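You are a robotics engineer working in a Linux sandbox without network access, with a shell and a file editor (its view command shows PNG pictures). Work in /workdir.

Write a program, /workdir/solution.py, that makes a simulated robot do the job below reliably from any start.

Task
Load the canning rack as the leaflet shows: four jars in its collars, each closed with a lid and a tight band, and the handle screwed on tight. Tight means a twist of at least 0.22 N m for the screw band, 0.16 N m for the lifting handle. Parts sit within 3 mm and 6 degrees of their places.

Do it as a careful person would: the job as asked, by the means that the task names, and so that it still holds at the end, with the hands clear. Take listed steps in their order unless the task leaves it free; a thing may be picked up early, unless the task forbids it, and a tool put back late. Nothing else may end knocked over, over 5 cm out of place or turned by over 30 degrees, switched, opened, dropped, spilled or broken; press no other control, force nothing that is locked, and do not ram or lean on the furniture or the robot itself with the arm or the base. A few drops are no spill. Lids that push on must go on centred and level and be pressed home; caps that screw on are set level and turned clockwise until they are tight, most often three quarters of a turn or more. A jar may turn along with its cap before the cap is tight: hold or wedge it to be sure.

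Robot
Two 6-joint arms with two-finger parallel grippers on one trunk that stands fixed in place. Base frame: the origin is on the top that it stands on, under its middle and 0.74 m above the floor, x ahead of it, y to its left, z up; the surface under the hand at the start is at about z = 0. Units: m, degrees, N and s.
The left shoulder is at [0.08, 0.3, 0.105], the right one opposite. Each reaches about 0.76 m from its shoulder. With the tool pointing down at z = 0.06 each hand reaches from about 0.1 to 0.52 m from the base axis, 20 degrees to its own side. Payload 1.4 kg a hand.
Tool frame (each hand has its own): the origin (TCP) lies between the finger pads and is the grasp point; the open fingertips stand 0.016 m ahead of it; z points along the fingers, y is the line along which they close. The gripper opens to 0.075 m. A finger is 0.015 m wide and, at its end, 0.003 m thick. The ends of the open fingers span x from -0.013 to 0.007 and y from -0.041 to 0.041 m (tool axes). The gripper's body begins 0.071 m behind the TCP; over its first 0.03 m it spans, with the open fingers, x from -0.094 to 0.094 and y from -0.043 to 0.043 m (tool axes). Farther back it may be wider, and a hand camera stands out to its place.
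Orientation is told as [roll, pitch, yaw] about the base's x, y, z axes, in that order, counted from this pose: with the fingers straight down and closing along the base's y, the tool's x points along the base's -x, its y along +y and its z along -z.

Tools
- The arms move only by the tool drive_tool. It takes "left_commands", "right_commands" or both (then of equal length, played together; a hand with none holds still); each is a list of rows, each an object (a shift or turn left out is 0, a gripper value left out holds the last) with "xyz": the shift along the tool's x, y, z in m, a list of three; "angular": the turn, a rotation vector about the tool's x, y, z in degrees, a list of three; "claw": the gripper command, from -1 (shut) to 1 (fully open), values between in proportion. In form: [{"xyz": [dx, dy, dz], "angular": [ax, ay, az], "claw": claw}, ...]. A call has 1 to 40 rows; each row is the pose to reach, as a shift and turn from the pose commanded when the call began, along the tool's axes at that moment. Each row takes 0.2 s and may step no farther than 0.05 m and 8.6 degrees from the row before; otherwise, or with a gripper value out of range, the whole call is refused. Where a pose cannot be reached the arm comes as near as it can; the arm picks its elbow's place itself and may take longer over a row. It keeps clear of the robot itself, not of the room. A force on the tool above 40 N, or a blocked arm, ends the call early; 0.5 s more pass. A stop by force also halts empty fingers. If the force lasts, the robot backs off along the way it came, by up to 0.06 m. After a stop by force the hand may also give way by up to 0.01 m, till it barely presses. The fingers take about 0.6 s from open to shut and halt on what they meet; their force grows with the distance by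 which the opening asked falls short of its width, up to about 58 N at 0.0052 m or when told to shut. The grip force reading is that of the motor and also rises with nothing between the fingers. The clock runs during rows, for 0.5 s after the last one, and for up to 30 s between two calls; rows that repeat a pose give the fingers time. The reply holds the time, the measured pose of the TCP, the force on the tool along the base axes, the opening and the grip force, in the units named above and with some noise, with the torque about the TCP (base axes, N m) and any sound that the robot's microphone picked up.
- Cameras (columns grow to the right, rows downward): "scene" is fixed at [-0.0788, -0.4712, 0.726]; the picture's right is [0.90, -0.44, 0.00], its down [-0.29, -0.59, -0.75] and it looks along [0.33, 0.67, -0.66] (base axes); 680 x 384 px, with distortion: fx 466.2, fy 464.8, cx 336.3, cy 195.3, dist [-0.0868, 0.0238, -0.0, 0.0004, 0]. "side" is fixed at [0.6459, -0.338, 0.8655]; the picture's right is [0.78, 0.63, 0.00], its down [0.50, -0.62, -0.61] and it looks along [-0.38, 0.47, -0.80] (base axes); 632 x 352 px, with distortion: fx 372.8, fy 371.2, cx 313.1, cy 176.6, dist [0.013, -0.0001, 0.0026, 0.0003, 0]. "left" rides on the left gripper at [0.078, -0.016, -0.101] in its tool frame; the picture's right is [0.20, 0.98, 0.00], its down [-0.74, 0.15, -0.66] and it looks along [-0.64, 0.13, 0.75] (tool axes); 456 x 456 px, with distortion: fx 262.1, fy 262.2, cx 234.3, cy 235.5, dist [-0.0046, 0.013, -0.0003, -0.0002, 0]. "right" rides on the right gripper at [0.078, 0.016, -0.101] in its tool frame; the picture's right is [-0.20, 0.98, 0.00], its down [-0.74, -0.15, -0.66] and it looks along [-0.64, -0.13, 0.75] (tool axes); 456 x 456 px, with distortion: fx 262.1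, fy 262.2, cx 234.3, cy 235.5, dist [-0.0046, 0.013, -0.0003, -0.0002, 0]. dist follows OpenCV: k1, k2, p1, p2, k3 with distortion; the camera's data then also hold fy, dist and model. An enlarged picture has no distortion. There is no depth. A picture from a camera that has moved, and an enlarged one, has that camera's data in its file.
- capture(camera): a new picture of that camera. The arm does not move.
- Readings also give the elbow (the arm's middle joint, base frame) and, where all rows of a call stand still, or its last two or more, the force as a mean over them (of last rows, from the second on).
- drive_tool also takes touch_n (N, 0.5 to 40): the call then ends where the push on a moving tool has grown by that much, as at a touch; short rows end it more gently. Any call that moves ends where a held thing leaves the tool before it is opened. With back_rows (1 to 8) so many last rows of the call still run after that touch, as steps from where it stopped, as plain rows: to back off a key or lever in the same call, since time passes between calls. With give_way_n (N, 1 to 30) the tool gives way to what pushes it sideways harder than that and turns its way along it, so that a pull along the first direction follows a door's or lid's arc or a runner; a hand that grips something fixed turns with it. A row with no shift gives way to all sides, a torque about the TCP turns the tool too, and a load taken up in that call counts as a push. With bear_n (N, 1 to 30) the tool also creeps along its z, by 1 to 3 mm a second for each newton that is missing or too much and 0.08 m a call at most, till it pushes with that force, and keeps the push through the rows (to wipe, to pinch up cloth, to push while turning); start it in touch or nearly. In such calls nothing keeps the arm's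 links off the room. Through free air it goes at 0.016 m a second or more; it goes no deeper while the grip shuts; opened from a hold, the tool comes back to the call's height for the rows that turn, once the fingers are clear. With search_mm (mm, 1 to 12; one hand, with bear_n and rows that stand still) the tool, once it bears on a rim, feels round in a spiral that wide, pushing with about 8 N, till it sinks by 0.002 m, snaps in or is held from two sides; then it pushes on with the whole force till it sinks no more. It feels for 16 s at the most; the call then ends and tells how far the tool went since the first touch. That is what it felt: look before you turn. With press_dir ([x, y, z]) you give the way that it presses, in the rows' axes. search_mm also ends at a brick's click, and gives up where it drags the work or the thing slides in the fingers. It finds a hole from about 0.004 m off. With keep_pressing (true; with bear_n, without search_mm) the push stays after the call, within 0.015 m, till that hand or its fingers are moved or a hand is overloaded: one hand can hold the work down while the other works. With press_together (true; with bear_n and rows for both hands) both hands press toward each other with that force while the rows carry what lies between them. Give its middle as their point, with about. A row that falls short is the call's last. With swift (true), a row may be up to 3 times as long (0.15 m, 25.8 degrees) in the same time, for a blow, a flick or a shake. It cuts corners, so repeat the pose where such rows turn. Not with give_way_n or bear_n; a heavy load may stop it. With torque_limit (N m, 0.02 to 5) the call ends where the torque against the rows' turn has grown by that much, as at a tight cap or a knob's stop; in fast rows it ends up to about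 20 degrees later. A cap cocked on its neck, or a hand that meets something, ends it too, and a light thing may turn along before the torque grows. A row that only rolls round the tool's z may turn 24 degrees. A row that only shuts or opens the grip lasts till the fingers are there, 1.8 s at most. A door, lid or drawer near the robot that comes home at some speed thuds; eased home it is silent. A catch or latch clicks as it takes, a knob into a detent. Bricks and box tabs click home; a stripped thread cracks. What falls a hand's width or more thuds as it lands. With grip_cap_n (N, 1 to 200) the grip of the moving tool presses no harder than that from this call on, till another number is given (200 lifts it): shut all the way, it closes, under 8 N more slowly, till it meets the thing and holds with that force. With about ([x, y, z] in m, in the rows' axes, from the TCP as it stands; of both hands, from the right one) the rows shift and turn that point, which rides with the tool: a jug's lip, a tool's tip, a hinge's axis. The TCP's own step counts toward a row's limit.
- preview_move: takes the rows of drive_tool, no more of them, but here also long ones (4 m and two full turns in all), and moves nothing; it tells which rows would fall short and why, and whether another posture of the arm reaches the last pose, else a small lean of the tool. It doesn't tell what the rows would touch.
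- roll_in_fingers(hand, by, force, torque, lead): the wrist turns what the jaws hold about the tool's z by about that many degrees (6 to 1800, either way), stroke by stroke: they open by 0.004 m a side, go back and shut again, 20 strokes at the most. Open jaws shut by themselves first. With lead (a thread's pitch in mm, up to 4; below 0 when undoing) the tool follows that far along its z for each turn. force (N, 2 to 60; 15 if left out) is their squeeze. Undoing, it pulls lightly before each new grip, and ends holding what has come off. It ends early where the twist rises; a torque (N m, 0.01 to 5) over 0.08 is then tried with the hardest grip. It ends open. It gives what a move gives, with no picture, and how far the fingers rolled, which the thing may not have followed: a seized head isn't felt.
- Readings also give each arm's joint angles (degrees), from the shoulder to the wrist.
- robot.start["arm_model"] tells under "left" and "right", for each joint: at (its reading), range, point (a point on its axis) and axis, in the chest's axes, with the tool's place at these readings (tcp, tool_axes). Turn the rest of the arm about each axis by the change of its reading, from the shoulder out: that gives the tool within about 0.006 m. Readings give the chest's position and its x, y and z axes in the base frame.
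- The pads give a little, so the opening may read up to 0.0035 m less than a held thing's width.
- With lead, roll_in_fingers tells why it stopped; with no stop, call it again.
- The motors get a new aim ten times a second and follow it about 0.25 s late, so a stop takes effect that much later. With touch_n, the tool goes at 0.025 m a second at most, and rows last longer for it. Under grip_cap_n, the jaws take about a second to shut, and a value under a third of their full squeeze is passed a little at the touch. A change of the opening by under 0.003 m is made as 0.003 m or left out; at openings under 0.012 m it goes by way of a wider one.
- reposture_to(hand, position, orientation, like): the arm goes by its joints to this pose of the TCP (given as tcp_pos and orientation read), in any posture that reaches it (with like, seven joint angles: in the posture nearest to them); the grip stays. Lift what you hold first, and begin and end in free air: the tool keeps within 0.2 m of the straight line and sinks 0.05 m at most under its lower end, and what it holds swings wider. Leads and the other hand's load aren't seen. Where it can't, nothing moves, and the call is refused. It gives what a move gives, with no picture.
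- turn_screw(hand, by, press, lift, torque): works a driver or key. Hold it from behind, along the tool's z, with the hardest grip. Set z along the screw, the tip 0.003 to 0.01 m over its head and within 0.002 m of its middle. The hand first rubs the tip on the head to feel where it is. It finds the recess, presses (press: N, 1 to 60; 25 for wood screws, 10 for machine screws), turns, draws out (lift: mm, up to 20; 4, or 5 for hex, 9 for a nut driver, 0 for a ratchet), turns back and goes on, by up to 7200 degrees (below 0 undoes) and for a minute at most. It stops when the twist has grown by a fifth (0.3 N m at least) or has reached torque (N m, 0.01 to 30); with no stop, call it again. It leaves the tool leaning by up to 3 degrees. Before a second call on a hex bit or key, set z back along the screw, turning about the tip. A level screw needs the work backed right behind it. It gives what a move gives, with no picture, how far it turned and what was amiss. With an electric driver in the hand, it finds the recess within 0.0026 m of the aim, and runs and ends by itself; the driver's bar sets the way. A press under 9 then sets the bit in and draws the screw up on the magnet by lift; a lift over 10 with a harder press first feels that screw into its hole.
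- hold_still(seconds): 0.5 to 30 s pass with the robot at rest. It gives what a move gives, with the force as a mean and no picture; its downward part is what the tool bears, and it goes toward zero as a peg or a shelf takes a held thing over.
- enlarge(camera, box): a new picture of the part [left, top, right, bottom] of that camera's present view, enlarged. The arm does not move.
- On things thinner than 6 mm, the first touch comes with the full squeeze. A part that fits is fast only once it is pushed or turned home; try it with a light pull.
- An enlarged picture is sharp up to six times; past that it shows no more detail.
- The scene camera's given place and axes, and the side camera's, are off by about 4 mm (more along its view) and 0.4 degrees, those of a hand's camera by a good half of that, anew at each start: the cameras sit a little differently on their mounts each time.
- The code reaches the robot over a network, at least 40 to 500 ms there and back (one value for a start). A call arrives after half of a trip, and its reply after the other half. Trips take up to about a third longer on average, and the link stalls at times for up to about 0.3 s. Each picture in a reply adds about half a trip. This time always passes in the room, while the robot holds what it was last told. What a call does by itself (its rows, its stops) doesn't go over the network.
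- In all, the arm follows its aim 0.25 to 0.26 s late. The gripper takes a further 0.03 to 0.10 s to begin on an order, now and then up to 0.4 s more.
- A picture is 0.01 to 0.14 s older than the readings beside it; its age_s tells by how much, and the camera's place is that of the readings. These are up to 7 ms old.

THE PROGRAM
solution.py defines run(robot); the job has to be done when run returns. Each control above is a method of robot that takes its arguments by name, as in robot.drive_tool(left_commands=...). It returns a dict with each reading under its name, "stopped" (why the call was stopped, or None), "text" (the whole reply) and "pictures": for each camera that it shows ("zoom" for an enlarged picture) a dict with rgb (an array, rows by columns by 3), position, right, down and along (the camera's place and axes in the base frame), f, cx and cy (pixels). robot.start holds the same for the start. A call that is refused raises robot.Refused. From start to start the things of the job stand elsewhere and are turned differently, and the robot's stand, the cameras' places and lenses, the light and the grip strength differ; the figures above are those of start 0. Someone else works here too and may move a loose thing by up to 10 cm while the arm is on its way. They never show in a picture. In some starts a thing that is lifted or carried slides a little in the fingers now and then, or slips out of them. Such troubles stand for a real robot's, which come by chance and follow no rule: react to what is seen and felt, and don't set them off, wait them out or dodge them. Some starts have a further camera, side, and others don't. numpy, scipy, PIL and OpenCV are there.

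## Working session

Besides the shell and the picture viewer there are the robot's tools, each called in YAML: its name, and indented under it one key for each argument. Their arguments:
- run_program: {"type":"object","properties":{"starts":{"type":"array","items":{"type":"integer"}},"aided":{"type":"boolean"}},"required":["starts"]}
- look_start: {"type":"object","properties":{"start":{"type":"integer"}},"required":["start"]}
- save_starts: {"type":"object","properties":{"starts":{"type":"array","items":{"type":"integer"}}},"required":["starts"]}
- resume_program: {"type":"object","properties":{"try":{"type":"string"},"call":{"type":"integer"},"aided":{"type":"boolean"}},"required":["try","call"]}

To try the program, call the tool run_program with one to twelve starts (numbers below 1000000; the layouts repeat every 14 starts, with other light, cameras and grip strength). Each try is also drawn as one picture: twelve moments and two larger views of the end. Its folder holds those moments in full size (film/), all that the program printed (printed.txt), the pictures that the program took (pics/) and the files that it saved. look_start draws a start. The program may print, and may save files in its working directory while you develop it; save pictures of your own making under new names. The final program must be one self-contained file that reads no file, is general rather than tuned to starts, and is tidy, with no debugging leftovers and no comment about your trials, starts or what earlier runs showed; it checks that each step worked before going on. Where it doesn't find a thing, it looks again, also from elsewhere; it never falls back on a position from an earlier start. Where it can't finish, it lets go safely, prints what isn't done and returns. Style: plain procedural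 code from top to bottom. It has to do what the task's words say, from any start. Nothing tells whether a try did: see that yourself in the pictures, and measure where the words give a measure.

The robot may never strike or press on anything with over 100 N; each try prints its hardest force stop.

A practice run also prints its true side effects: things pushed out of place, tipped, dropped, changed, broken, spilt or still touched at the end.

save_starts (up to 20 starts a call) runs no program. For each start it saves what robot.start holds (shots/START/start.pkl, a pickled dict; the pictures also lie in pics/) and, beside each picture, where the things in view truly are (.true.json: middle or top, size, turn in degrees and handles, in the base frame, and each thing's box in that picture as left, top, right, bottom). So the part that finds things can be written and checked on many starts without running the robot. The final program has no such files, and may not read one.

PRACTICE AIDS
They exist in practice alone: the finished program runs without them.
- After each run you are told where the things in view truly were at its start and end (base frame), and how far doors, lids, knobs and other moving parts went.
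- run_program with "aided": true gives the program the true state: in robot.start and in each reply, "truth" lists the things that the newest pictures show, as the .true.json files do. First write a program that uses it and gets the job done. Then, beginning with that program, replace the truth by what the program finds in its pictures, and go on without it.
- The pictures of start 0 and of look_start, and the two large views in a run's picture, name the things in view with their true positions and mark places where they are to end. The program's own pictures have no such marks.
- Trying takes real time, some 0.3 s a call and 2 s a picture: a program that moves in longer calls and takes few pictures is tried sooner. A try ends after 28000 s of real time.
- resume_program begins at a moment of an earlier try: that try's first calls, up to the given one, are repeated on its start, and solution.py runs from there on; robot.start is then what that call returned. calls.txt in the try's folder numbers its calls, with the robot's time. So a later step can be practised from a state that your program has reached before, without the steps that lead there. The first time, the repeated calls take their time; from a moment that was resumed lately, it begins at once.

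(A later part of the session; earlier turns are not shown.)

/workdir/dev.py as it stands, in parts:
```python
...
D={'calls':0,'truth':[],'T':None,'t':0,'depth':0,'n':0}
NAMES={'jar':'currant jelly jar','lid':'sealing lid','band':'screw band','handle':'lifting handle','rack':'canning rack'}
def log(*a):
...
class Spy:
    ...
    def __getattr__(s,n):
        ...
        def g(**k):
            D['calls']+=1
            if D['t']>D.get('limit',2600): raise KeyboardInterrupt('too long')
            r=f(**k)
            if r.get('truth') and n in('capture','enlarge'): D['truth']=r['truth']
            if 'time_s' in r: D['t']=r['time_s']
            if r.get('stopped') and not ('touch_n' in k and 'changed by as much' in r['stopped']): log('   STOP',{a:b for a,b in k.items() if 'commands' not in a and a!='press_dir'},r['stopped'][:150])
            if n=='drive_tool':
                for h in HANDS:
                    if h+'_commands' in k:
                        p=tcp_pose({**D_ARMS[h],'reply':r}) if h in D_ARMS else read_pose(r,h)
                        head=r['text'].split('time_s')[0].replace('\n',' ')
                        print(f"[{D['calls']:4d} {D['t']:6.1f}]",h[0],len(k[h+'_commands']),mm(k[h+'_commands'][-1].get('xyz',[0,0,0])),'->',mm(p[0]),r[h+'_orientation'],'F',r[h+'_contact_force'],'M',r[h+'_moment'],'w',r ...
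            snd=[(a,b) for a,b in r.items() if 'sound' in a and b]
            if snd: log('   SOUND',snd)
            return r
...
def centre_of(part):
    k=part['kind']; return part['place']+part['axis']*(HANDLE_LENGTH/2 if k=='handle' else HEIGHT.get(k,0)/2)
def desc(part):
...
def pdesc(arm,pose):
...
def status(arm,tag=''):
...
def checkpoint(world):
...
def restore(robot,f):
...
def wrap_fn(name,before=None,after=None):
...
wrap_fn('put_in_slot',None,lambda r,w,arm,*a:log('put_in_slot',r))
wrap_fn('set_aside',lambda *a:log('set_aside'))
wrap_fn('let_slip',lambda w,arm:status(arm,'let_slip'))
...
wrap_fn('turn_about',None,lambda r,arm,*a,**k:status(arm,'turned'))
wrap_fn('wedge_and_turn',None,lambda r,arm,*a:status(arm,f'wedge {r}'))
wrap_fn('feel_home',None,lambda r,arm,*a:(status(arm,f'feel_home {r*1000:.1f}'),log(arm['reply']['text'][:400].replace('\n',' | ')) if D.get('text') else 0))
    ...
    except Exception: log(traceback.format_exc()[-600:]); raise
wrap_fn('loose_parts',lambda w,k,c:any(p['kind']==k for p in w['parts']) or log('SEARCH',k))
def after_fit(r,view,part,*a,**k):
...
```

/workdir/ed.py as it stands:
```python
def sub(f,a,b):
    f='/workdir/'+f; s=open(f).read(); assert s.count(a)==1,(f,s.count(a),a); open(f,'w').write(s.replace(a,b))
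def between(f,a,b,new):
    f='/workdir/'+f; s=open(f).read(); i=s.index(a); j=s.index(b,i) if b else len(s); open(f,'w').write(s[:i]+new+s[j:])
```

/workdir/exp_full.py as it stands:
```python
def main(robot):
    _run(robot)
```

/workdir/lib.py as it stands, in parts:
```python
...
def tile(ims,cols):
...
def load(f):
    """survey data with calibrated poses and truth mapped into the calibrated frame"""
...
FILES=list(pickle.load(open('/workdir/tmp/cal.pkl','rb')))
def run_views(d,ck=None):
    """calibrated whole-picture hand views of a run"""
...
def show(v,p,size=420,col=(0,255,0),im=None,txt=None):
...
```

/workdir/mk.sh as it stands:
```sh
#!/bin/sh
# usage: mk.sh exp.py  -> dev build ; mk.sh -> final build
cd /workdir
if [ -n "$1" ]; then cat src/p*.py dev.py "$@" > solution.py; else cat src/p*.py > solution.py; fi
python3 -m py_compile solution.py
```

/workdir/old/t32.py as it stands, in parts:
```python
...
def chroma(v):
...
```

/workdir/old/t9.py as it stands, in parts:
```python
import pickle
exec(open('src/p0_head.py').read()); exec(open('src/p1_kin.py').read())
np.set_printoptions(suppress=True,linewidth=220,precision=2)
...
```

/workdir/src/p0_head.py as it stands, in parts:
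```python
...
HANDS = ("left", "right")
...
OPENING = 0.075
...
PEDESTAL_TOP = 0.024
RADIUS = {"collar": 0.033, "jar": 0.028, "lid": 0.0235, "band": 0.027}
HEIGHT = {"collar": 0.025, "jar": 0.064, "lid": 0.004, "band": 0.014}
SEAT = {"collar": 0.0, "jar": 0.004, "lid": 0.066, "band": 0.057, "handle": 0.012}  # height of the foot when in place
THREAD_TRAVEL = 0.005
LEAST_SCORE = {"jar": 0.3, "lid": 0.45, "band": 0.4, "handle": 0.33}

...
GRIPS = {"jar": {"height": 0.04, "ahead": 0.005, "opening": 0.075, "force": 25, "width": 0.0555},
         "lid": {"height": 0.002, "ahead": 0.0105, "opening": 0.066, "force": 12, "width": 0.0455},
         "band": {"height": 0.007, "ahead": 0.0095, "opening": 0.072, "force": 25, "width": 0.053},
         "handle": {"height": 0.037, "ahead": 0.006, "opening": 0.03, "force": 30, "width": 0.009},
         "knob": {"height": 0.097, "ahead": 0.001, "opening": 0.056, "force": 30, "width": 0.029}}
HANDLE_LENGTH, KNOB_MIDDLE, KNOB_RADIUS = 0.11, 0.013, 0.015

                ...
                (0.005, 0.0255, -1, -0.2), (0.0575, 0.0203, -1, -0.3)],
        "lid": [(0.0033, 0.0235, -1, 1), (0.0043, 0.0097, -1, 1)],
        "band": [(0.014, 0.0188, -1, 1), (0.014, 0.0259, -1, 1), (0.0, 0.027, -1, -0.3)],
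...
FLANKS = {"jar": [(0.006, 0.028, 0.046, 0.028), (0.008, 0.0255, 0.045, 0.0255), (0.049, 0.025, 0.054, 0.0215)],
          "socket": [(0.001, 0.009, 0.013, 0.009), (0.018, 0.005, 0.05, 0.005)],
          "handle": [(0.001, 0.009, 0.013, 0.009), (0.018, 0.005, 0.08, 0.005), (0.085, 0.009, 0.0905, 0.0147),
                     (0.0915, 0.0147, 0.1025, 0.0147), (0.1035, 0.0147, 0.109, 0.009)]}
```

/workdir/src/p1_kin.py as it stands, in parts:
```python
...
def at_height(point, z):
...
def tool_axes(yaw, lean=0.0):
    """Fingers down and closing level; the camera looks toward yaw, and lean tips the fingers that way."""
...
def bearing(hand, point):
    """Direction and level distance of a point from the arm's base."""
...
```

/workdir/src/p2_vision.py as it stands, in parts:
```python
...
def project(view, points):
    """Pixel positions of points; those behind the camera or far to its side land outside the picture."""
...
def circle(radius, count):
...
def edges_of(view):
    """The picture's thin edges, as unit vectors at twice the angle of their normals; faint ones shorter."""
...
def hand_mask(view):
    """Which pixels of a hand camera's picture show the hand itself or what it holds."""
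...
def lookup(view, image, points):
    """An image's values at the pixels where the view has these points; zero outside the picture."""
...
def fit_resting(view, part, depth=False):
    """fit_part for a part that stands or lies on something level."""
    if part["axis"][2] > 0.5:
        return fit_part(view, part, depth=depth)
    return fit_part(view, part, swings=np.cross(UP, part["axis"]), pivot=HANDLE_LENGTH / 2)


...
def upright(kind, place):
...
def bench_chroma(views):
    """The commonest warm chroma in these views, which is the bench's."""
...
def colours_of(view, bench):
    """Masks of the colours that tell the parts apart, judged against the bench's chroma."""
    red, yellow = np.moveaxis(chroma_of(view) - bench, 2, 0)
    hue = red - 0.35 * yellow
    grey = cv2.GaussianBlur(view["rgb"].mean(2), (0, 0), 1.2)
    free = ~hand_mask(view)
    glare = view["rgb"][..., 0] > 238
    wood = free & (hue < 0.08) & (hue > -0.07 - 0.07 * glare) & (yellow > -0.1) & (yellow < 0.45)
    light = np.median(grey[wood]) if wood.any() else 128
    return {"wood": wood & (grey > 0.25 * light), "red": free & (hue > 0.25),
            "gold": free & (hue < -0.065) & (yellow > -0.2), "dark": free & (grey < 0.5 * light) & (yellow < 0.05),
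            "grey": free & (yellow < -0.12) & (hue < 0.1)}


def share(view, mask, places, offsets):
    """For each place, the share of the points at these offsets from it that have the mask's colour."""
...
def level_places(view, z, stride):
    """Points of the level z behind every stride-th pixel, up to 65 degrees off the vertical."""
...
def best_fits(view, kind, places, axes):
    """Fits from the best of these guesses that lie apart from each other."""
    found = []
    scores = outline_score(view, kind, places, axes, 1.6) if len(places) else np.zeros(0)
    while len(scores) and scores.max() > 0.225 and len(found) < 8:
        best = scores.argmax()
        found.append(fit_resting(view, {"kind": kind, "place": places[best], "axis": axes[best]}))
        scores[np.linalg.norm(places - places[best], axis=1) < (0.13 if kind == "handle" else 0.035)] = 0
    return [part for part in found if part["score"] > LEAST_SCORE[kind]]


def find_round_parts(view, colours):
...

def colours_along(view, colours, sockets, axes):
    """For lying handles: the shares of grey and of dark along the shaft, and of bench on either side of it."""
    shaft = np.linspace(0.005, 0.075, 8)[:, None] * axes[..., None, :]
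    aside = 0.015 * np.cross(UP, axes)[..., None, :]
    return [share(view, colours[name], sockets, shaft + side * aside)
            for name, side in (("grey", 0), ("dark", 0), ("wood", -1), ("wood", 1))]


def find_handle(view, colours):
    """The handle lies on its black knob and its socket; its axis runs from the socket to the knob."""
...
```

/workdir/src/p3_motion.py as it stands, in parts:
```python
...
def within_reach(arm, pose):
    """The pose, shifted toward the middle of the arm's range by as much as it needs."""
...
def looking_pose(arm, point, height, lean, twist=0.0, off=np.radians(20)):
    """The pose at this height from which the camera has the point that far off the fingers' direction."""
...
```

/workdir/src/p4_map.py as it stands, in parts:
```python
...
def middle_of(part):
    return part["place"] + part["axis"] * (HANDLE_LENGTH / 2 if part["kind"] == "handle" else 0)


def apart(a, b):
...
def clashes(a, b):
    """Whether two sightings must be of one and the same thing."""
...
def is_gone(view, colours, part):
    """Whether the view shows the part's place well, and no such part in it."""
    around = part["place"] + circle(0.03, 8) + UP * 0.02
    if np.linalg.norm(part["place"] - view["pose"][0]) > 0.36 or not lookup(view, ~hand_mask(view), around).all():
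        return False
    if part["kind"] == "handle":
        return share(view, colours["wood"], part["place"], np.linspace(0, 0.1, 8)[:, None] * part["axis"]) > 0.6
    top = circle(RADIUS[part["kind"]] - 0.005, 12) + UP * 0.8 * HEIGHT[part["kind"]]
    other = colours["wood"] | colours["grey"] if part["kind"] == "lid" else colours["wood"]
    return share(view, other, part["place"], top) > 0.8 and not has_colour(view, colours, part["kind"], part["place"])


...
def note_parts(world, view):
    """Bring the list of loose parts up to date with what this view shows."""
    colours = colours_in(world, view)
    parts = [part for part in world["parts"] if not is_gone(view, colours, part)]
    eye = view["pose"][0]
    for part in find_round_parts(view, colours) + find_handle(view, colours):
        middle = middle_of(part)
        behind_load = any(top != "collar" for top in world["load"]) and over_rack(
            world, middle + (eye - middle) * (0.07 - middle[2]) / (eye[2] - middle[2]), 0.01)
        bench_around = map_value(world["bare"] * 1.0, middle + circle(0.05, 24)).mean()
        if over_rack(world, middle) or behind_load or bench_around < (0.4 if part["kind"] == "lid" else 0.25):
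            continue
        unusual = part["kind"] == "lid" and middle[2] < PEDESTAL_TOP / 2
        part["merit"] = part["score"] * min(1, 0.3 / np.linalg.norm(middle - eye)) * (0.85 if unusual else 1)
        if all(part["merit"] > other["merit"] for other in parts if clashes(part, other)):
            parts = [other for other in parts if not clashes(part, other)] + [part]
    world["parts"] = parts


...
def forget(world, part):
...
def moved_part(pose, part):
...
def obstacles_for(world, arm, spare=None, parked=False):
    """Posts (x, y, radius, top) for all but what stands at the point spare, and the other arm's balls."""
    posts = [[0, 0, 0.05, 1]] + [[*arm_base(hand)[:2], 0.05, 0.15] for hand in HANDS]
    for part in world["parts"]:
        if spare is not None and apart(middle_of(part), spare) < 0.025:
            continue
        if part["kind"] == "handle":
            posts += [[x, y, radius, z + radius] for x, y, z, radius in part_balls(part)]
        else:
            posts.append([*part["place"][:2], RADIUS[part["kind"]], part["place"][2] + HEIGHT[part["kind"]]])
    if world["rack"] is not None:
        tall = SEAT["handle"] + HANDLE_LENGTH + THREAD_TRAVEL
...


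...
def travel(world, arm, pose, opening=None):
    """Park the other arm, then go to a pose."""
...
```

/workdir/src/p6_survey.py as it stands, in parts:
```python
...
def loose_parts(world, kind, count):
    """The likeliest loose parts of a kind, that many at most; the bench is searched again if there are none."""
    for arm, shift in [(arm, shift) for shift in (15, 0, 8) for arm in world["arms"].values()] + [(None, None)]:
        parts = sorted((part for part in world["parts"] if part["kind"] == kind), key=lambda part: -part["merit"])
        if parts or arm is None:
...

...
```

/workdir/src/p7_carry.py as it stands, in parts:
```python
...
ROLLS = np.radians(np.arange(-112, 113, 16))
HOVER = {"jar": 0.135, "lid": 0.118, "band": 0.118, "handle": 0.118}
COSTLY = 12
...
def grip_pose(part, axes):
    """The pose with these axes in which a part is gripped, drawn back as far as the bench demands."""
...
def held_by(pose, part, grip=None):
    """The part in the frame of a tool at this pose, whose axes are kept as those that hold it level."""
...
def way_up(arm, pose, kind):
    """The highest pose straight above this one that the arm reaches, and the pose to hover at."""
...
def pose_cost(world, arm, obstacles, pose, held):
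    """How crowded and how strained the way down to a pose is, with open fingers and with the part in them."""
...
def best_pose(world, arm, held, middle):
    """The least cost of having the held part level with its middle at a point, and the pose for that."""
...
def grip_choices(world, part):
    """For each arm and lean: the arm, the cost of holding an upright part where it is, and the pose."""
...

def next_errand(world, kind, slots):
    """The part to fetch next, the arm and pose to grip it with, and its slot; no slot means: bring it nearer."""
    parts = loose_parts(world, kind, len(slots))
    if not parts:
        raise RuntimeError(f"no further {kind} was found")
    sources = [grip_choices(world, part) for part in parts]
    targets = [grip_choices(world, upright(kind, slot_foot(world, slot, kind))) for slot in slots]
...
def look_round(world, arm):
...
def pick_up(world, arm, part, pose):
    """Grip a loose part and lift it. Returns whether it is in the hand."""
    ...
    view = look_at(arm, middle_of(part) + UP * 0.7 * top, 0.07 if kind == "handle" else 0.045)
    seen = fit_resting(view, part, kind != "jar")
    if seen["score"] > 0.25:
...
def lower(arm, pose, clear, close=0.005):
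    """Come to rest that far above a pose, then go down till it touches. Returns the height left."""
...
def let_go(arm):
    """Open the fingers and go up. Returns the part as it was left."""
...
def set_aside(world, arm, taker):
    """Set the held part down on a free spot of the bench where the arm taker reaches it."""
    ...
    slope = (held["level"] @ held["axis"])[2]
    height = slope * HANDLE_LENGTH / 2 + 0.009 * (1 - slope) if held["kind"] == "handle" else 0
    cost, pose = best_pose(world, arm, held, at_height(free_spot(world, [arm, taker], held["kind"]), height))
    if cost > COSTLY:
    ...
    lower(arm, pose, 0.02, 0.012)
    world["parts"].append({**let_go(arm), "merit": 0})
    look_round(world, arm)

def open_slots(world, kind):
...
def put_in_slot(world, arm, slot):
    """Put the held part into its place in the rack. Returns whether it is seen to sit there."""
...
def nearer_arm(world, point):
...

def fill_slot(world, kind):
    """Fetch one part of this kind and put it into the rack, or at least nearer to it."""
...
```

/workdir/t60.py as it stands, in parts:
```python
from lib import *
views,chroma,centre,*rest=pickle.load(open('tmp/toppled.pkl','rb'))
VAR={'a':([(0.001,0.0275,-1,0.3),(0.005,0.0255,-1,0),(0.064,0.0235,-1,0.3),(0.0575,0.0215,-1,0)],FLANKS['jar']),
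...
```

View /workdir/tmp/a.png

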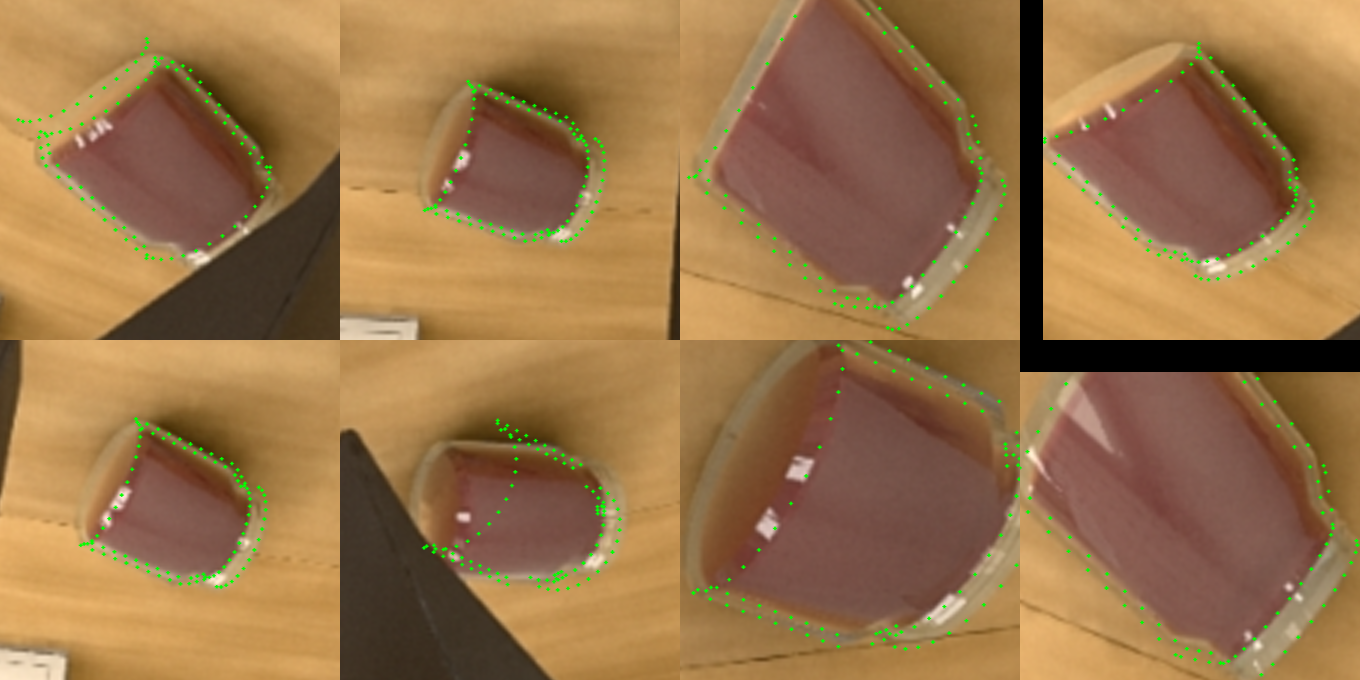

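```bash
cd /workdir && cat > e1.py <<'EOF'
from ed import *
sub('src/p0_head.py','''RADIUS = {"collar": 0.033, "jar": 0.028, "lid": 0.0235, "band": 0.027}
HEIGHT = {"collar": 0.025, "jar": 0.064, "lid": 0.004, "band": 0.014}
''','''RADIUS = {"collar": 0.033, "jar": 0.028, "lid": 0.0235, "band": 0.027, "fallen jar": 0.04}
HEIGHT = {"collar": 0.025, "jar": 0.064, "lid": 0.004, "band": 0.014, "fallen jar": 0.028}  # over the foot's middle
LENGTH = {"handle": 0.11, "fallen jar": 0.064}  # of the things that lie
''')
sub('src/p0_head.py','''"band": 0.4, "handle": 0.33}''','''"band": 0.4, "handle": 0.33, "fallen jar": 0.36}''')
sub('src/p0_head.py','''HANDLE_LENGTH, KNOB_MIDDLE, KNOB_RADIUS = 0.11, 0.013, 0.015''','''GRIPS["fallen jar"] = GRIPS["jar"]
HANDLE_LENGTH, KNOB_MIDDLE, KNOB_RADIUS = LENGTH["handle"], 0.013, 0.015''')
sub('src/p0_head.py','''        "lid": [(0.0033''','''        "fallen jar": [(0.001, 0.0275, -1, 0.3), (0.005, 0.0255, -1, 0), (0.064, 0.0235, -1, 0.3), (0.0575, 0.0215, -1, 0)],
        "lid": [(0.0033''')
s=open('src/p0_head.py').read().rstrip('\n')+'\nFLANKS["fallen jar"] = FLANKS["jar"]\n\n'; open('src/p0_head.py','w').write(s)
sub('src/p2_vision.py','''pivot=HANDLE_LENGTH / 2)''','''pivot=LENGTH[part["kind"]] / 2)''')
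sub('src/p2_vision.py','''"red": free & (hue > 0.25),''','''"red": free & (hue > 0.25), "ruddy": free & (hue > 0.12),''')
sub('src/p2_vision.py','''def colours_along(''','''def find_fallen_jars(view, colours):
    middles = level_places(view, RADIUS["jar"], 3)
    middles = middles[share(view, colours["ruddy"], middles, circle(0.019, 10)) > 0.85]
    axes = np.tile(circle(1, 36), (len(middles), 1))
    return best_fits(view, "fallen jar", np.repeat(middles, 36, 0) - axes * LENGTH["fallen jar"] / 2, axes)


def colours_along(''')
sub('src/p2_vision.py','''< (0.13 if kind == "handle" else 0.035)] = 0''','''< LENGTH.get(kind, 0.015) + 0.02] = 0''')
sub('src/p4_map.py','''(HANDLE_LENGTH / 2 if part["kind"] == "handle" else 0)''','''LENGTH.get(part["kind"], 0) / 2''')
EOF
python3 e1.py; cat > t61.py <<'EOF'
from lib import *
import time
from multiprocessing import Pool
def job(f):
    D=load(f); B={h:bench_chroma([v for v in D['views'] if v['hand']==h]) for h in HANDS}; out=[]; tt=0
    for i,v in enumerate(D['views']+D['close']):
        if v.get('zoom'): continue
        c=colours_of(v,B[v['hand']]); edges_of(v); t0=time.time(); F=find_fallen_jars(v,c); tt=max(tt,time.time()-t0)
        for p in F:
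            up=[q['score'] for q in find_round_parts(v,c) if q['kind']=='jar' and clashes(p,q)]
            out.append((round(p['score'],2),np.round(up,2).tolist(),f[-24:-11],i))
    return out,tt
R=Pool(2).map(job,FILES); print([round(r[1],1) for r in R]); print(*sorted(sum([r[0] for r in R],[]),reverse=True),sep='\n')
views,chroma,centre,*rest=pickle.load(open('tmp/toppled.pkl','rb'))
for v in views:
    v['rgb']=v['rgb'].astype(np.float32); print([(round(p['score'],2),round(np.degrees(np.arctan2(p['axis'][1],p['axis'][0])))) for p in find_fallen_jars(v,colours_of(v,chroma[v['hand']]))],end=' ')
EOF
python3 t61.py | head -50
```

```text
[1.4, 0.7, 1.0, 1.2, 0.9, 1.2, 2.2, 0.6, 1.7, 0.7, 0.6]
(np.float64(0.46), [0.66], '/029_start118', 6)
(np.float64(0.46), [0.63], '/029_start115', 5)
(np.float64(0.43), [0.61], '/029_start125', 4)
(np.float64(0.43), [0.56], '/029_start120', 4)
(np.float64(0.42), [0.52], '/029_start119', 8)
(np.float64(0.41), [0.58], '/029_start123', 42)
(np.float64(0.41), [], '/029_start113', 28)
(np.float64(0.4), [0.41], '/029_start120', 7)
(np.float64(0.38), [0.56], '/029_start125', 22)
(np.float64(0.38), [0.54], '/029_start125', 24)
(np.float64(0.38), [0.51], '/028_start110', 4)
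(np.float64(0.37), [0.63], '/029_start123', 28)
(np.float64(0.37), [0.62], '/029_start115', 4)
(np.float64(0.37), [0.6], '/029_start115', 14)
(np.float64(0.37), [0.53], '/028_start110', 30)
(np.float64(0.37), [0.52], '/029_start123', 5)
(np.float64(0.36), [0.66], '/029_start116', 14)
(np.float64(0.36), [0.61], '/029_start113', 30)
(np.float64(0.36), [0.58], '/029_start116', 34)
(np.float64(0.36), [0.55], '/028_start107', 26)
[] [(np.float64(0.38), -110)] [(np.float64(0.48), 65)] [(np.float64(0.45), 66)] [(np.float64(0.37), -31), (np.float64(0.45), 67)] [(np.float64(0.39), -30)] [(np.float64(0.4), 64)] [(np.float64(0.39), 64)] [] [(np.float64(0.4), 65)] [] [(np.float64(0.36), -122)] [(np.float64(0.44), 68)] [(np.float64(0.45), 62)] 
```

```bash
cd /workdir && cat > e1.py <<'EOF'
from ed import *
between('src/p2_vision.py','''def find_fallen_jars(''','''def colours_along(''','''def find_fallen_jars(view, colours, standing):
    """Jars that lie on their sides, away from the parts that are clearly seen standing."""
    middles = np.unique(np.round(level_places(view, RADIUS["jar"], 2) / 0.002) * 0.002, axis=0)
    middles = middles[share(view, colours["ruddy"], middles, circle(0.019, 10)) > 0.85]
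    for part in standing:
        middles = middles[(np.hypot(*(middles - part["place"])[:, :2].T) > 0.045) | (part["score"] < 0.5)]
    axes = np.tile(circle(1, 48), (len(middles), 1))
    fits = best_fits(view, "fallen jar", np.repeat(middles, 48, 0) - axes * LENGTH["fallen jar"] / 2, axes)
    return sorted(fits, key=lambda fit: -fit["score"])[:1]


''')
sub('src/p4_map.py','''    for part in find_round_parts(view, colours) + find_handle(view, colours):
''','''    standing = find_round_parts(view, colours)
    for part in standing + find_fallen_jars(view, colours, standing) + find_handle(view, colours):
''')
sub('src/p4_map.py','''        unusual = part["kind"] == "lid" and middle[2] < PEDESTAL_TOP / 2
''','''        unusual = part["kind"] == "fallen jar" or (part["kind"] == "lid" and middle[2] < PEDESTAL_TOP / 2)
''')
sub('src/p4_map.py','''    if part["kind"] == "handle":
        return share(view, colours["wood"], part["place"], np.linspace(0, 0.1, 8)[:, None] * part["axis"]) > 0.6
''','''    if part["kind"] in LENGTH:
        along = np.linspace(0, LENGTH[part["kind"]], 8)[:, None] * part["axis"]
        return share(view, colours["wood"], part["place"], along) > 0.6
''')
sub('src/p4_map.py','''posts.append([*part["place"][:2], RADIUS''','''posts.append([*middle_of(part)[:2], RADIUS''')
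sub('src/p6_survey.py','''if part["kind"] == kind), key''','''if part["kind"].endswith(kind)), key''')
sub('src/p7_carry.py','''"band": 0.118, "handle": 0.118}''','''"band": 0.118, "handle": 0.118, "fallen jar": 0.125}''')
sub('src/p7_carry.py','''def next_errand(world, kind, slots):
    """The part to fetch next, the arm and pose to grip it with, and its slot; no slot means: bring it nearer."""
    parts = loose_parts(world, kind, len(slots))
    if not parts:
        raise RuntimeError(f"no further {kind} was found")
''','''def next_errand(world, parts, slots):
    """The part to fetch next, the arm and pose to grip it with, and its slot; no slot means: bring it nearer."""
    kind = parts[0]["kind"]
''')
sub('src/p7_carry.py','''    seen = fit_resting(view, part, kind != "jar")''','''    seen = fit_resting(view, part, kind in ("lid", "band"))''')
sub('src/p7_carry.py','''    height = slope * HANDLE_LENGTH / 2 + 0.009 * (1 - slope) if held["kind"] == "handle" else 0
''','''    height = slope * LENGTH.get(held["kind"], 0) / 2 + RADIUS.get(held["kind"], 0.009) * np.sqrt(max(1 - slope ** 2, 0))
''')
sub('src/p7_carry.py','''    world["parts"].append({**let_go(arm), "merit": 0})
''','''    part = let_go(arm)
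    part = part if part["kind"] == "handle" else upright(part["kind"], at_height(part["place"], 0))
    world["parts"].append({**part, "merit": 0})
''')
between('src/p7_carry.py','''def fill_slot(''',None,'''def stand_up(world, jar):
    """Grip a fallen jar with the fingers slanting toward its foot, and set it down on that foot."""
    arm = nearer_arm(world, jar["place"])
    lean = np.radians(np.clip(140 * (bearing(arm["hand"], jar["place"])[1] - 0.37), 0, 35))
    travel(world, arm, within_reach(arm, looking_pose(arm, middle_of(jar), 0.14, lean)), OPENING)
    forget(world, jar)
    look_round(world, arm)
    choices = []
    for jar, arm, slant in product([part for part in world["parts"] if part["kind"] == "fallen jar"],
                                   world["arms"].values(), (46, 38, 30, 24, -14, -22, -30, -38)):
        toward = -np.sign(slant) * jar["axis"]
        pose = grip_pose(jar, tool_axes(np.arctan2(toward[1], toward[0]), np.radians(slant)))
        lean = np.clip(slant - 90 * np.sign(slant), -42, 52)
        cost = pose_cost(world, arm, obstacles_for(world, arm, middle_of(jar), True), pose, held_by(pose, jar))
        choices.append((cost + (90 - abs(slant - lean)) / 8, jar, arm, pose, lean))
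    if choices:
        cost, jar, arm, pose, lean = min(choices, key=lambda choice: choice[0])
        if cost > COSTLY:
            raise RuntimeError("a fallen jar is out of reach")
        if pick_up(world, arm, jar, pose):
            arm["held"].update(kind="jar", level=tool_axes(0, np.radians(lean)))
            set_aside(world, arm, nearer_arm(world, world["rack"][0]))


def fill_slot(world, kind):
    """Fetch one part of this kind and put it into the rack, or at least nearer to it."""
    slots = open_slots(world, kind)
    parts = loose_parts(world, kind, len(slots))
    if not parts:
        raise RuntimeError(f"no further {kind} was found")
    fallen = [part for part in parts if part["kind"] != kind]
    if fallen:
        return stand_up(world, fallen[0])
    part, arm, pose, slot = next_errand(world, parts, slots)
    if not pick_up(world, arm, part, pose):
        return
    if slot is None:
        set_aside(world, arm, nearer_arm(world, world["rack"][0]))
    else:
        put_in_slot(world, arm, slot)
''')
sub('dev.py',"NAMES={'jar':'currant jelly jar',","NAMES={'jar':'currant jelly jar','fallen jar':'currant jelly jar',")
sub('dev.py',"(HANDLE_LENGTH/2 if k=='handle' else HEIGHT.get(k,0)/2)","(LENGTH.get(k) or HEIGHT.get(k,0))/2")
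sub('dev.py',"wrap_fn('set_aside'","wrap_fn('stand_up',lambda w,j:(checkpoint(w),log('stand_up',desc(j))))\nwrap_fn('set_aside'")
sub('dev.py',"any(p['kind']==k for p in w['parts'])","any(p['kind'].endswith(k) for p in w['parts'])")
EOF
python3 e1.py; sed -i 's/F=find_fallen_jars(v,c); tt/S=find_round_parts(v,c); t0=time.time(); F=find_fallen_jars(v,c,S); tt/; s/colours_of(v,chroma\[v\[.hand.\]\]))\]/colours_of(v,chroma[v["hand"]]),[])]/' t61.py; python3 t61.py | head -50
cat > exp.py <<'EOF'
def lay(world,arm,part,roll,spot):
    pose=best_pose(world,arm,held_by(grip_pose(part,tool_axes(0,np.radians(36))),part),part['place'])[1]
    if not pick_up(world,arm,part,pose): return
    ax=tool_axes(bearing(arm['hand'],spot)[0]+np.radians(roll),np.radians(-30))
    pose=(at_height(spot,0.045),ax)
    log('lay',pdesc(arm,pose),moved_part(pose,arm['held'])['axis'])
    travel(world,arm,way_up(arm,pose,'jar')[1]); lower(arm,pose,0.02); p=let_go(arm)
    travel(world, arm, within_reach(arm, looking_pose(arm, at_height(spot,0), 0.17, np.radians(15)))); look_round(world,arm)
    log([desc(q) for q in world['parts'] if 'jar' in q['kind']])
def main(robot):
    world=restore(robot,'/workdir/runs/037_start7/ckpt/79.pkl')
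    part=min((p for p in world['parts'] if p['kind']=='jar'),key=lambda p:apart(p['place'],[0.465,0.02,0]))
    arm,cost,pose=grip_choices(world,part)[2]
    if pick_up(world,arm,part,pose): put_in_slot(world,arm,3)
    for roll in (0,100):
        part=min((p for p in world['parts'] if p['kind']=='jar'),key=lambda p:apart(p['place'],[0.35,0.3,0]))
        lay(world,arm,part,roll,np.array([0.3,0.28,0]) if roll==0 else part['place'])
        for _ in range(2):
            F=[p for p in world['parts'] if p['kind']=='fallen jar']
            if F: stand_up(world,F[0])
    fill_slot(world,'jar')
EOF
./mk.sh exp.py
```

```text
[2.2, 2.1, 2.3, 2.4, 1.9, 2.9, 6.0, 1.8, 6.4, 1.2, 2.1]
(np.float64(0.4), [0.41], '/029_start120', 7)
(np.float64(0.39), [], '/029_start113', 28)
(np.float64(0.36), [0.47], '/028_start107', 7)
[] [(np.float64(0.45), 67)] [(np.float64(0.48), 65)] [(np.float64(0.45), 66)] [(np.float64(0.45), 67)] [(np.float64(0.39), -30)] [(np.float64(0.4), 64)] [(np.float64(0.39), 65)] [] [(np.float64(0.4), 64)] [] [(np.float64(0.39), 58)] [(np.float64(0.44), 68)] [(np.float64(0.45), 62)] 
```

resume_program:
  try: "037_start7"
  call: 79
  aided: true

```text
start 7: the program ran to its end; ended at 316 s after 125 calls; force stops 0; side effects: none; picture: runs/039_start7/film.png
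truly, at the start (base frame, m): canning rack middle [0.315, 0.121, 0.012], turned -91.0 degrees; currant jelly jar middle [0.3, 0.281, 0.032], turned -11.0 degrees; sealing lid middle [0.267, 0.481, 0.026], turned -85.0 degrees; currant jelly jar middle [0.391, 0.355, 0.032], turned 49.0 degrees; sealing lid middle [0.274, 0.397, 0.026], turned -85.0 degrees; currant jelly jar middle [0.133, 0.189, 0.032], turned 107.0 degrees; sealing lid middle [0.316, -0.213, 0.026], turned -113.0 degrees; currant jelly jar middle [0.46, 0.023, 0.032], turned -144.0 degrees; sealing lid middle [0.283, -0.291, 0.026], turned -113.0 degrees; lifting handle middle [0.179, -0.195, 0.012], turned -137.0 degrees; screw band middle [0.382, 0.471, 0.007], turned -113.0 degrees; screw band middle [0.172, 0.313, 0.007], turned 96.0 degrees; screw band middle [0.346, -0.058, 0.007], turned -89.0 degrees; screw band middle [0.46, -0.152, 0.007], turned -4.0 degrees; lid stand middle [0.299, -0.252, 0.012], turned -113.0 degrees; enamel canning pot middle [0.585, -0.4, 0.083], turned -90.0 degrees
truly, at the end (base frame, m): canning rack middle [0.315, 0.121, 0.012], turned -91.0 degrees; currant jelly jar middle [0.309, 0.247, 0.028], turned 85.0 degrees; sealing lid middle [0.267, 0.481, 0.026], turned -85.0 degrees; currant jelly jar middle [0.267, 0.077, 0.036], turned -40.0 degrees; sealing lid middle [0.274, 0.397, 0.026], turned -85.0 degrees; currant jelly jar middle [0.133, 0.189, 0.032], turned 107.0 degrees; sealing lid middle [0.316, -0.213, 0.026], turned -113.0 degrees; currant jelly jar middle [0.359, 0.075, 0.036], turned -130.0 degrees; sealing lid middle [0.283, -0.291, 0.026], turned -113.0 degrees; lifting handle middle [0.179, -0.195, 0.012], turned -137.0 degrees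; screw band middle [0.382, 0.471, 0.007], turned -113.0 degrees; screw band middle [0.172, 0.313, 0.007], turned 96.0 degrees; screw band middle [0.346, -0.058, 0.007], turned -89.0 degrees; screw band middle [0.46, -0.152, 0.007], turned -4.0 degrees; handle stand middle [0.44, -0.065, 0.011], turned -90.0 degrees; lid stand middle [0.299, -0.252, 0.012], turned -113.0 degrees
```

```bash
cd /workdir && cut -c1-240 runs/039_start7/log.txt
```

```text
[  85  143.2]   fit jar@[467.6  20.5   0. ] sc 0.65 err [2.6 3.1 0. ] tilt 0 yaw -144.0 moved [1.3 0.1 0. ]
[  94  155.8] pick_up True l [406.   52.8 133.1] q [-44.  31.  66.  84. -10.  99.] lean 10 F [3.2, -2.9, -0.7] M [0.05, 0.01, -0.02] w 0.0555 g 21.0
[  96  157.6]   track_rack [322.6 119.8   0. ] [0.6 1.5]
[  97  157.6]   fit collar@[366.1  71.8   0. ] sc 0.63 moved [-0.6 -0.5  0. ]
[  98  159.5]   held [-6.9  0.  44.4]
[  99  159.5]     fit jar@[352.3  66.1  92. ] sc 0.44 err [ 2.2  1.6 -1. ] tilt 0 yaw -130.0 moved [0.9 1.3 2.8]
[  99  159.5]     fit jar@[352.4  66.1  92.1] sc 0.45 err [ 2.3  1.6 -0.9] tilt 0 yaw -130.0 moved [-0.4 -0.1 -1.1]
[  99  159.5]     fit jar@[352.3  66.1  91.9] sc 0.45 err [ 2.2  1.5 -1.1] tilt 0 yaw -130.0 moved [-1.7 -1.7 -1.3]
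[  99  159.5]   held [-9.5 -0.2 45.3]
[ 100  161.2]   lower to l [367.3  72.8  50.2] q [-46.  27.  91.  66. -11.  83.] lean 10
[ 106  168.4]   left -0.4 l [368.5  74.1  49.8] q [-46.  27.  91.  66. -11.  83.] lean 10 F [0.7, -1.3, -0.7] M [0.03, 0.01, -0.01] w 0.0555 g 21.0
[ 109  171.5]     fit jar@[366.2  72.4   4. ] sc 0.45 err [1. 1. 0.] tilt 0 yaw -130.0 moved [ 0.1 -1.4  0. ]
[ 109  171.5]   sits True
[ 109  171.5] put_in_slot True
[ 114  181.3]   fit jar@[309.5 277.9   0. ] sc 0.49 err [-0.9 -0.7  0. ] tilt 0 yaw -11.0 moved [ 0.2 -0.3  0. ]
[ 121  192.0] pick_up True l [270.9 280.8 134. ] q [ -4. -35. 131.  53.  -0.  -2.] lean 35 F [-1.1, 0.6, -2.4] M [0.01, 0.02, -0.01] w 0.0552 g 21.8
[ 121  192.0] lay l [300. 280.  45.] q [-4. 35. 91. 88. -1. -3.] lean 30 [ 0.9 -0.1  0.4]
[ 122  194.2] lower to l [300. 280.  45.] q [-4. 35. 91. 88. -1. -3.] lean 30
[ 127  198.8]   settle left 29.5
[ 127  198.8] left inf l [304.8 279.   96.6] q [-4. 20. 92. 87. -1. -3.] lean 16 F [2.5, -0.5, -2.1] M [-0.01, -0.01, 0.0] w 0.0552 g 21.3
[ 131  202.7] ['jar@[399.6 352.3   0. ] sc 0.67 err [-3.3  1.6  0. ] tilt 0 yaw 49.0', 'jar@[142.6 186.6   0. ] sc 0.77 err [ 1.1 -3.4  0. ] tilt 0 yaw 107.0']
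[ 136  210.2]   fit jar@[400.  351.1   0. ] sc 0.46 err [-2.8  0.4  0. ] tilt 0 yaw 49.0 moved [-0.6 -1.1  0. ]
[ 143  221.0] pick_up True l [362.5 345.6 132.4] q [  9. -14. 119.  43.  -1.  -4.] lean 35 F [3.1, 0.1, -1.4] M [0.0, -0.01, -0.01] w 0.0552 g 22.6
[ 143  221.0] lay l [399.6 352.3  45. ] q [ 29.  24. 105.  60.  28. -82.] lean 30 [-0.3  0.9  0.4]
[ 144  225.2] lower to l [399.6 352.3  45. ] q [ 29.  24. 105.  60.  28. -82.] lean 30
[ 150  232.5] left 0.4 l [400.3 351.   45.4] q [ 29.  24. 105.  60.  28. -82.] lean 30 F [-1.4, 0.4, 1.5] M [0.05, 0.03, 0.01] w 0.0552 g 22.5
[ 154  239.6] ['jar@[142.6 186.6   0. ] sc 0.77 err [ 1.1 -3.4  0. ] tilt 0 yaw 107.0', 'fallen jar@[418.  323.1  28. ] sc 0.39 ax [-0.322, 0.947, 0.0] err [-2.2 -0.1  1. ] tilt 90 yaw -160.0']
[ 154  239.6] CKPT 154 ['collar', 'collar', 'collar', 'jar']
[ 154  239.6] stand_up fallen jar@[418.  323.1  28. ] sc 0.39 ax [-0.322, 0.947, 0.0] err [-2.2 -0.1  1. ] tilt 90 yaw -160.0
[ 161  253.4]     fit fallen jar@[417.4 322.5  28. ] sc 0.45 ax [-0.339, 0.941, 0.0] err [-3.4 -1.   1. ] tilt 90 yaw -160.0 moved [ 0.7 -0.7  0. ]
[ 169  265.6]   pick_up True l [345.9 389.3 121.2] q [ 33.  13.  96.  87.  42. 105.] lean 45 F [2.0, 1.3, -0.8] M [-0.01, 0.02, 0.05] w 0.0549 g 23.1
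[ 169  265.6]   set_aside
[ 171  271.7]     lower to l [360.3 301.9  44.7] q [ 24.  35.  97.  78.  32. -52.] lean 42
[ 177  278.6]     left 1.4 l [359.8 299.3  46. ] q [ 24.  35.  97.  78.  33. -52.] lean 43 F [2.3, 1.6, 0.9] M [0.06, 0.01, -0.02] w 0.0549 g 22.6
[ 180  281.1] CKPT 180 ['collar', 'collar', 'collar', 'jar']
[ 180  281.1] errand jar [359.2 296.7   0. ] l [359.2 296.7  45. ] q [ -0.  19. 101.  63.  -1.  -3.] lean 0 slot 2 cpu 2.6
[ 185  292.4]   fit jar@[359.7 299.5   0. ] sc 0.72 err [-2.1  0.9  0. ] tilt 0 yaw -42.0 moved [0.2 1.  0. ]
[ 189  299.9] pick_up True l [362.  299.5 135.2] q [ 0. 17. 82. 83. -1. -3.] lean 0 F [-5.0, -0.3, -3.7] M [-0.02, -0.03, -0.01] w 0.0555 g 21.3
[ 191  302.0]   track_rack [319.8 117.7   0. ] [-2.2 -0.6]
[ 192  302.0]   fit collar@[273.4  74.6   0. ] sc 0.63 moved [0.9 1.1 0. ]
[ 193  304.0]   held [ 0.  0. 45.]
[ 194  304.0]     fit jar@[276.3  73.9  88.2] sc 0.43 err [ 0.1 -1.2 -0.8] tilt 0 yaw -39.0 moved [ 0.8 -0.1 -1.4]
[ 194  304.0]     fit jar@[276.7  73.9  87.6] sc 0.41 err [ 0.5 -1.3 -1.4] tilt 0 yaw -39.0 moved [-0.9 -0.2  2. ]
[ 194  304.0]     fit jar@[276.8  73.9  87.5] sc 0.41 err [ 0.6 -1.3 -1.5] tilt 0 yaw -39.0 moved [ 1.2 -0.1 -0.1]
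[ 194  304.0]   held [-1.2 -0.1 45.1]
[ 195  305.6]   lower to l [272.3  74.7  49.1] q [-40.  18. 102.  64.  -1. -46.] lean 0
[ 201  313.2]   left -1.2 l [272.7  74.   48. ] q [-40.  17. 102.  63.  -1. -46.] lean 1 F [2.6, -1.7, 2.0] M [0.04, 0.07, 0.0] w 0.0555 g 21.5
[ 204  316.1]     fit jar@[273.9  74.9   4. ] sc 0.57 err [ 0.7 -0.4  0. ] tilt 0 yaw -40.0 moved [-0.6  0.3  0. ]
[ 204  316.1]   sits True
[ 204  316.1] put_in_slot True
[ 204  316.1] END
```

```bash
cd /workdir && ls runs/039_start7/pics | tr '\n' ' ' | cut -c1-900; cat > t62.py <<'EOF'
from lib import *
import time
w,D,V=run_views('039_start7')
ims=[]
for v in V:
    c=np.array([0.3185,0.2445,0.028]); u=project(v,c)
    if not lookup(v,~hand_mask(v),c[None])[0] or int(v['name'].split(':')[1].split('_')[0])<120: continue
    col=colours_of(v,w['chroma'][v['hand']]); LEAST_SCORE['fallen jar']=0.2
    t0=time.time(); F=find_fallen_jars(v,col,find_round_parts(v,col)); print(v['name'],[(round(p['score'],2),np.round(middle_of(p)*1000),round(np.degrees(np.arctan2(p['axis'][1],p['axis'][0])))) for p in F],round(time.time()-t0,1))
    im=show(v,F[0] if F else None,456); m=col['ruddy'].astype(np.uint8); cv2.drawContours(im,cv2.findContours(m,cv2.RETR_LIST,cv2.CHAIN_APPROX_NONE)[0],-1,(255,255,0),1); ims.append(im)
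cv2.imwrite('tmp/a.png',tile(ims[-6:],3))
EOF
python3 t62.py
```

```text
096_right.json 096_right.png 100_left.json 100_left.png 103_zoom.json 103_zoom.png 116_left.json 116_left.png 117_zoom.json 117_zoom.png 119_zoom.json 119_zoom.png 130_zoom.json 130_zoom.png 133_left.json 133_left.png 136_zoom.json 136_zoom.png 155_left.json 155_left.png 157_left.json 157_left.png 161_zoom.json 161_zoom.png 181_left.json 181_left.png 183_left.json 183_left.png 186_left.json 186_left.png 189_zoom.json 189_zoom.png 210_left.json 210_left.png 212_left.json 212_left.png 215_zoom.json 215_zoom.png 222_left.json 222_left.png 223_zoom.json 223_zoom.png 225_zoom.json 225_zoom.png 236_zoom.json 236_zoom.png 
039_start7:133_left [(np.float64(0.36), array([426., 361.,  28.]), -168)] 1.3
039_start7:155_left [(np.float64(0.42), array([380.,  56.,  28.]), 137)] 1.8
039_start7:181_left [(np.float64(0.39), array([406., 353.,  28.]), 112)] 1.5
039_start7:183_left [(np.float64(0.4), array([408., 353.,  28.]), 110)] 1.3
039_start7:186_left [(np.float64(0.4), array([407., 353.,  28.]), 108)] 1.2
039_start7:210_left [(np.float64(0.39), array([318., 249.,  28.]), -4)] 1.0
039_start7:212_left [(np.float64(0.41), array([318., 250.,  28.]), -3)] 0.9
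039_start7:222_left [(np.float64(0.32), array([312., 244.,  28.]), -6)] 7.7
```

View /workdir/tmp/a.png

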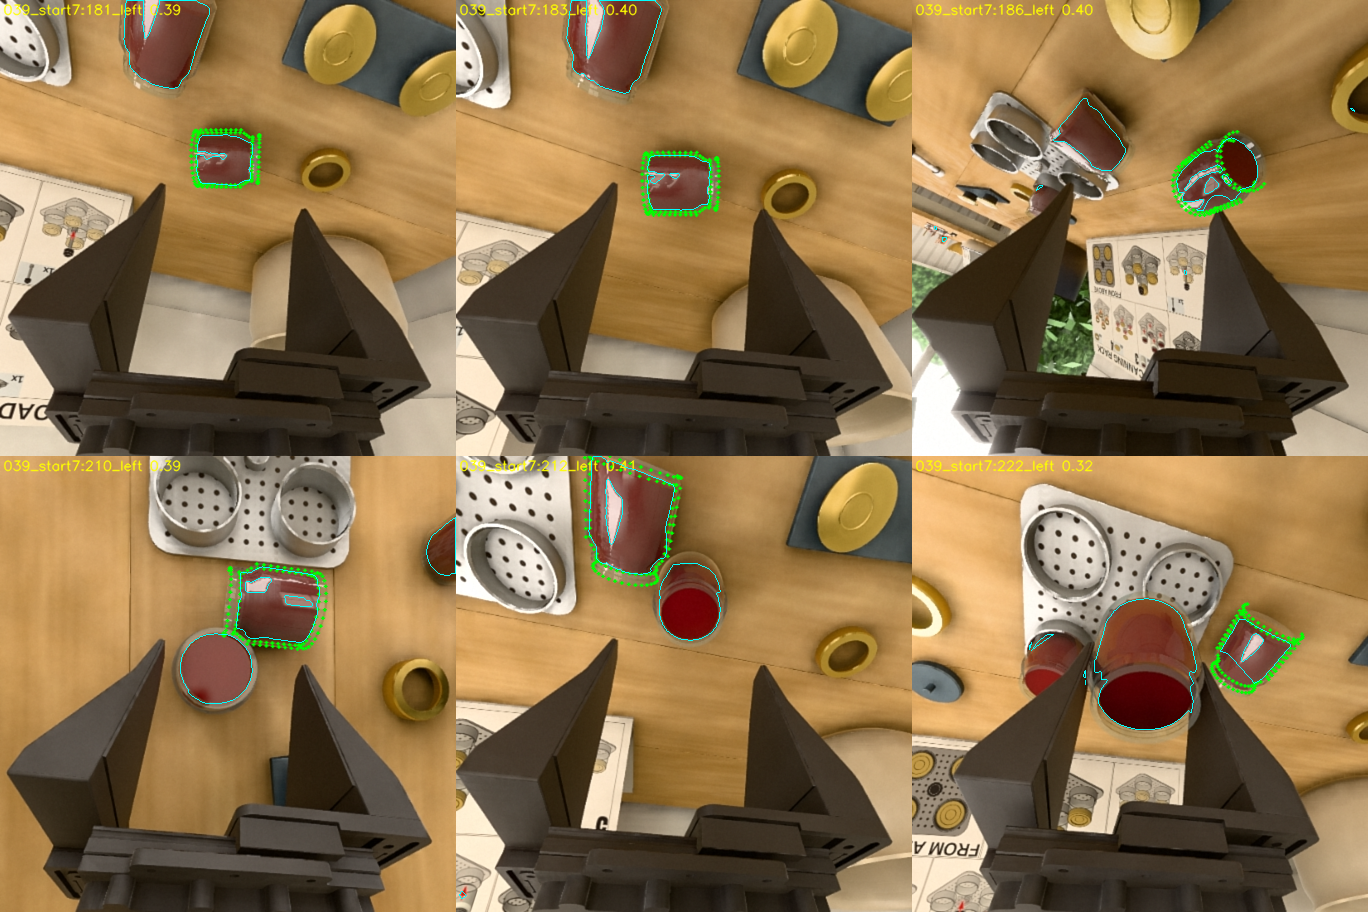

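```bash
cd /workdir && cat > e1.py <<'EOF'
from ed import *
sub('src/p2_vision.py','''    axes = np.tile(circle(1, 48), (len(middles), 1))
    fits = best_fits(view, "fallen jar", np.repeat(middles, 48, 0) - axes * LENGTH["fallen jar"] / 2, axes)
    return sorted(fits, key=lambda fit: -fit["score"])[:1]
''','''    middles = middles[::len(middles) // 300 + 1]
    axes = np.tile(circle(1, 48), (len(middles), 1))
    return best_fits(view, "fallen jar", np.repeat(middles, 48, 0) - axes * LENGTH["fallen jar"] / 2, axes)
''')
sub('src/p0_head.py','"fallen jar": 0.36','"fallen jar": 0.35')
sub('dev.py',"wrap_fn('wedge_and_turn',None,lambda r,arm,*a:status(arm,f'wedge {r}'))","wrap_fn('wedge_and_turn',lambda *a:D.update(mz=[]),lambda r,arm,*a:status(arm,f'wedge {r} {D[\"mz\"][2:6]}'))")
sub('dev.py',"                        head=r['text']","                        D.setdefault('mz',[]).append(r[h+'_moment'][2]); D['mz']=D['mz'][-9:]\n                        head=r['text']")
EOF
python3 e1.py; cp exp_full.py exp.py; ./mk.sh exp.py
```

```text
(no output)
```

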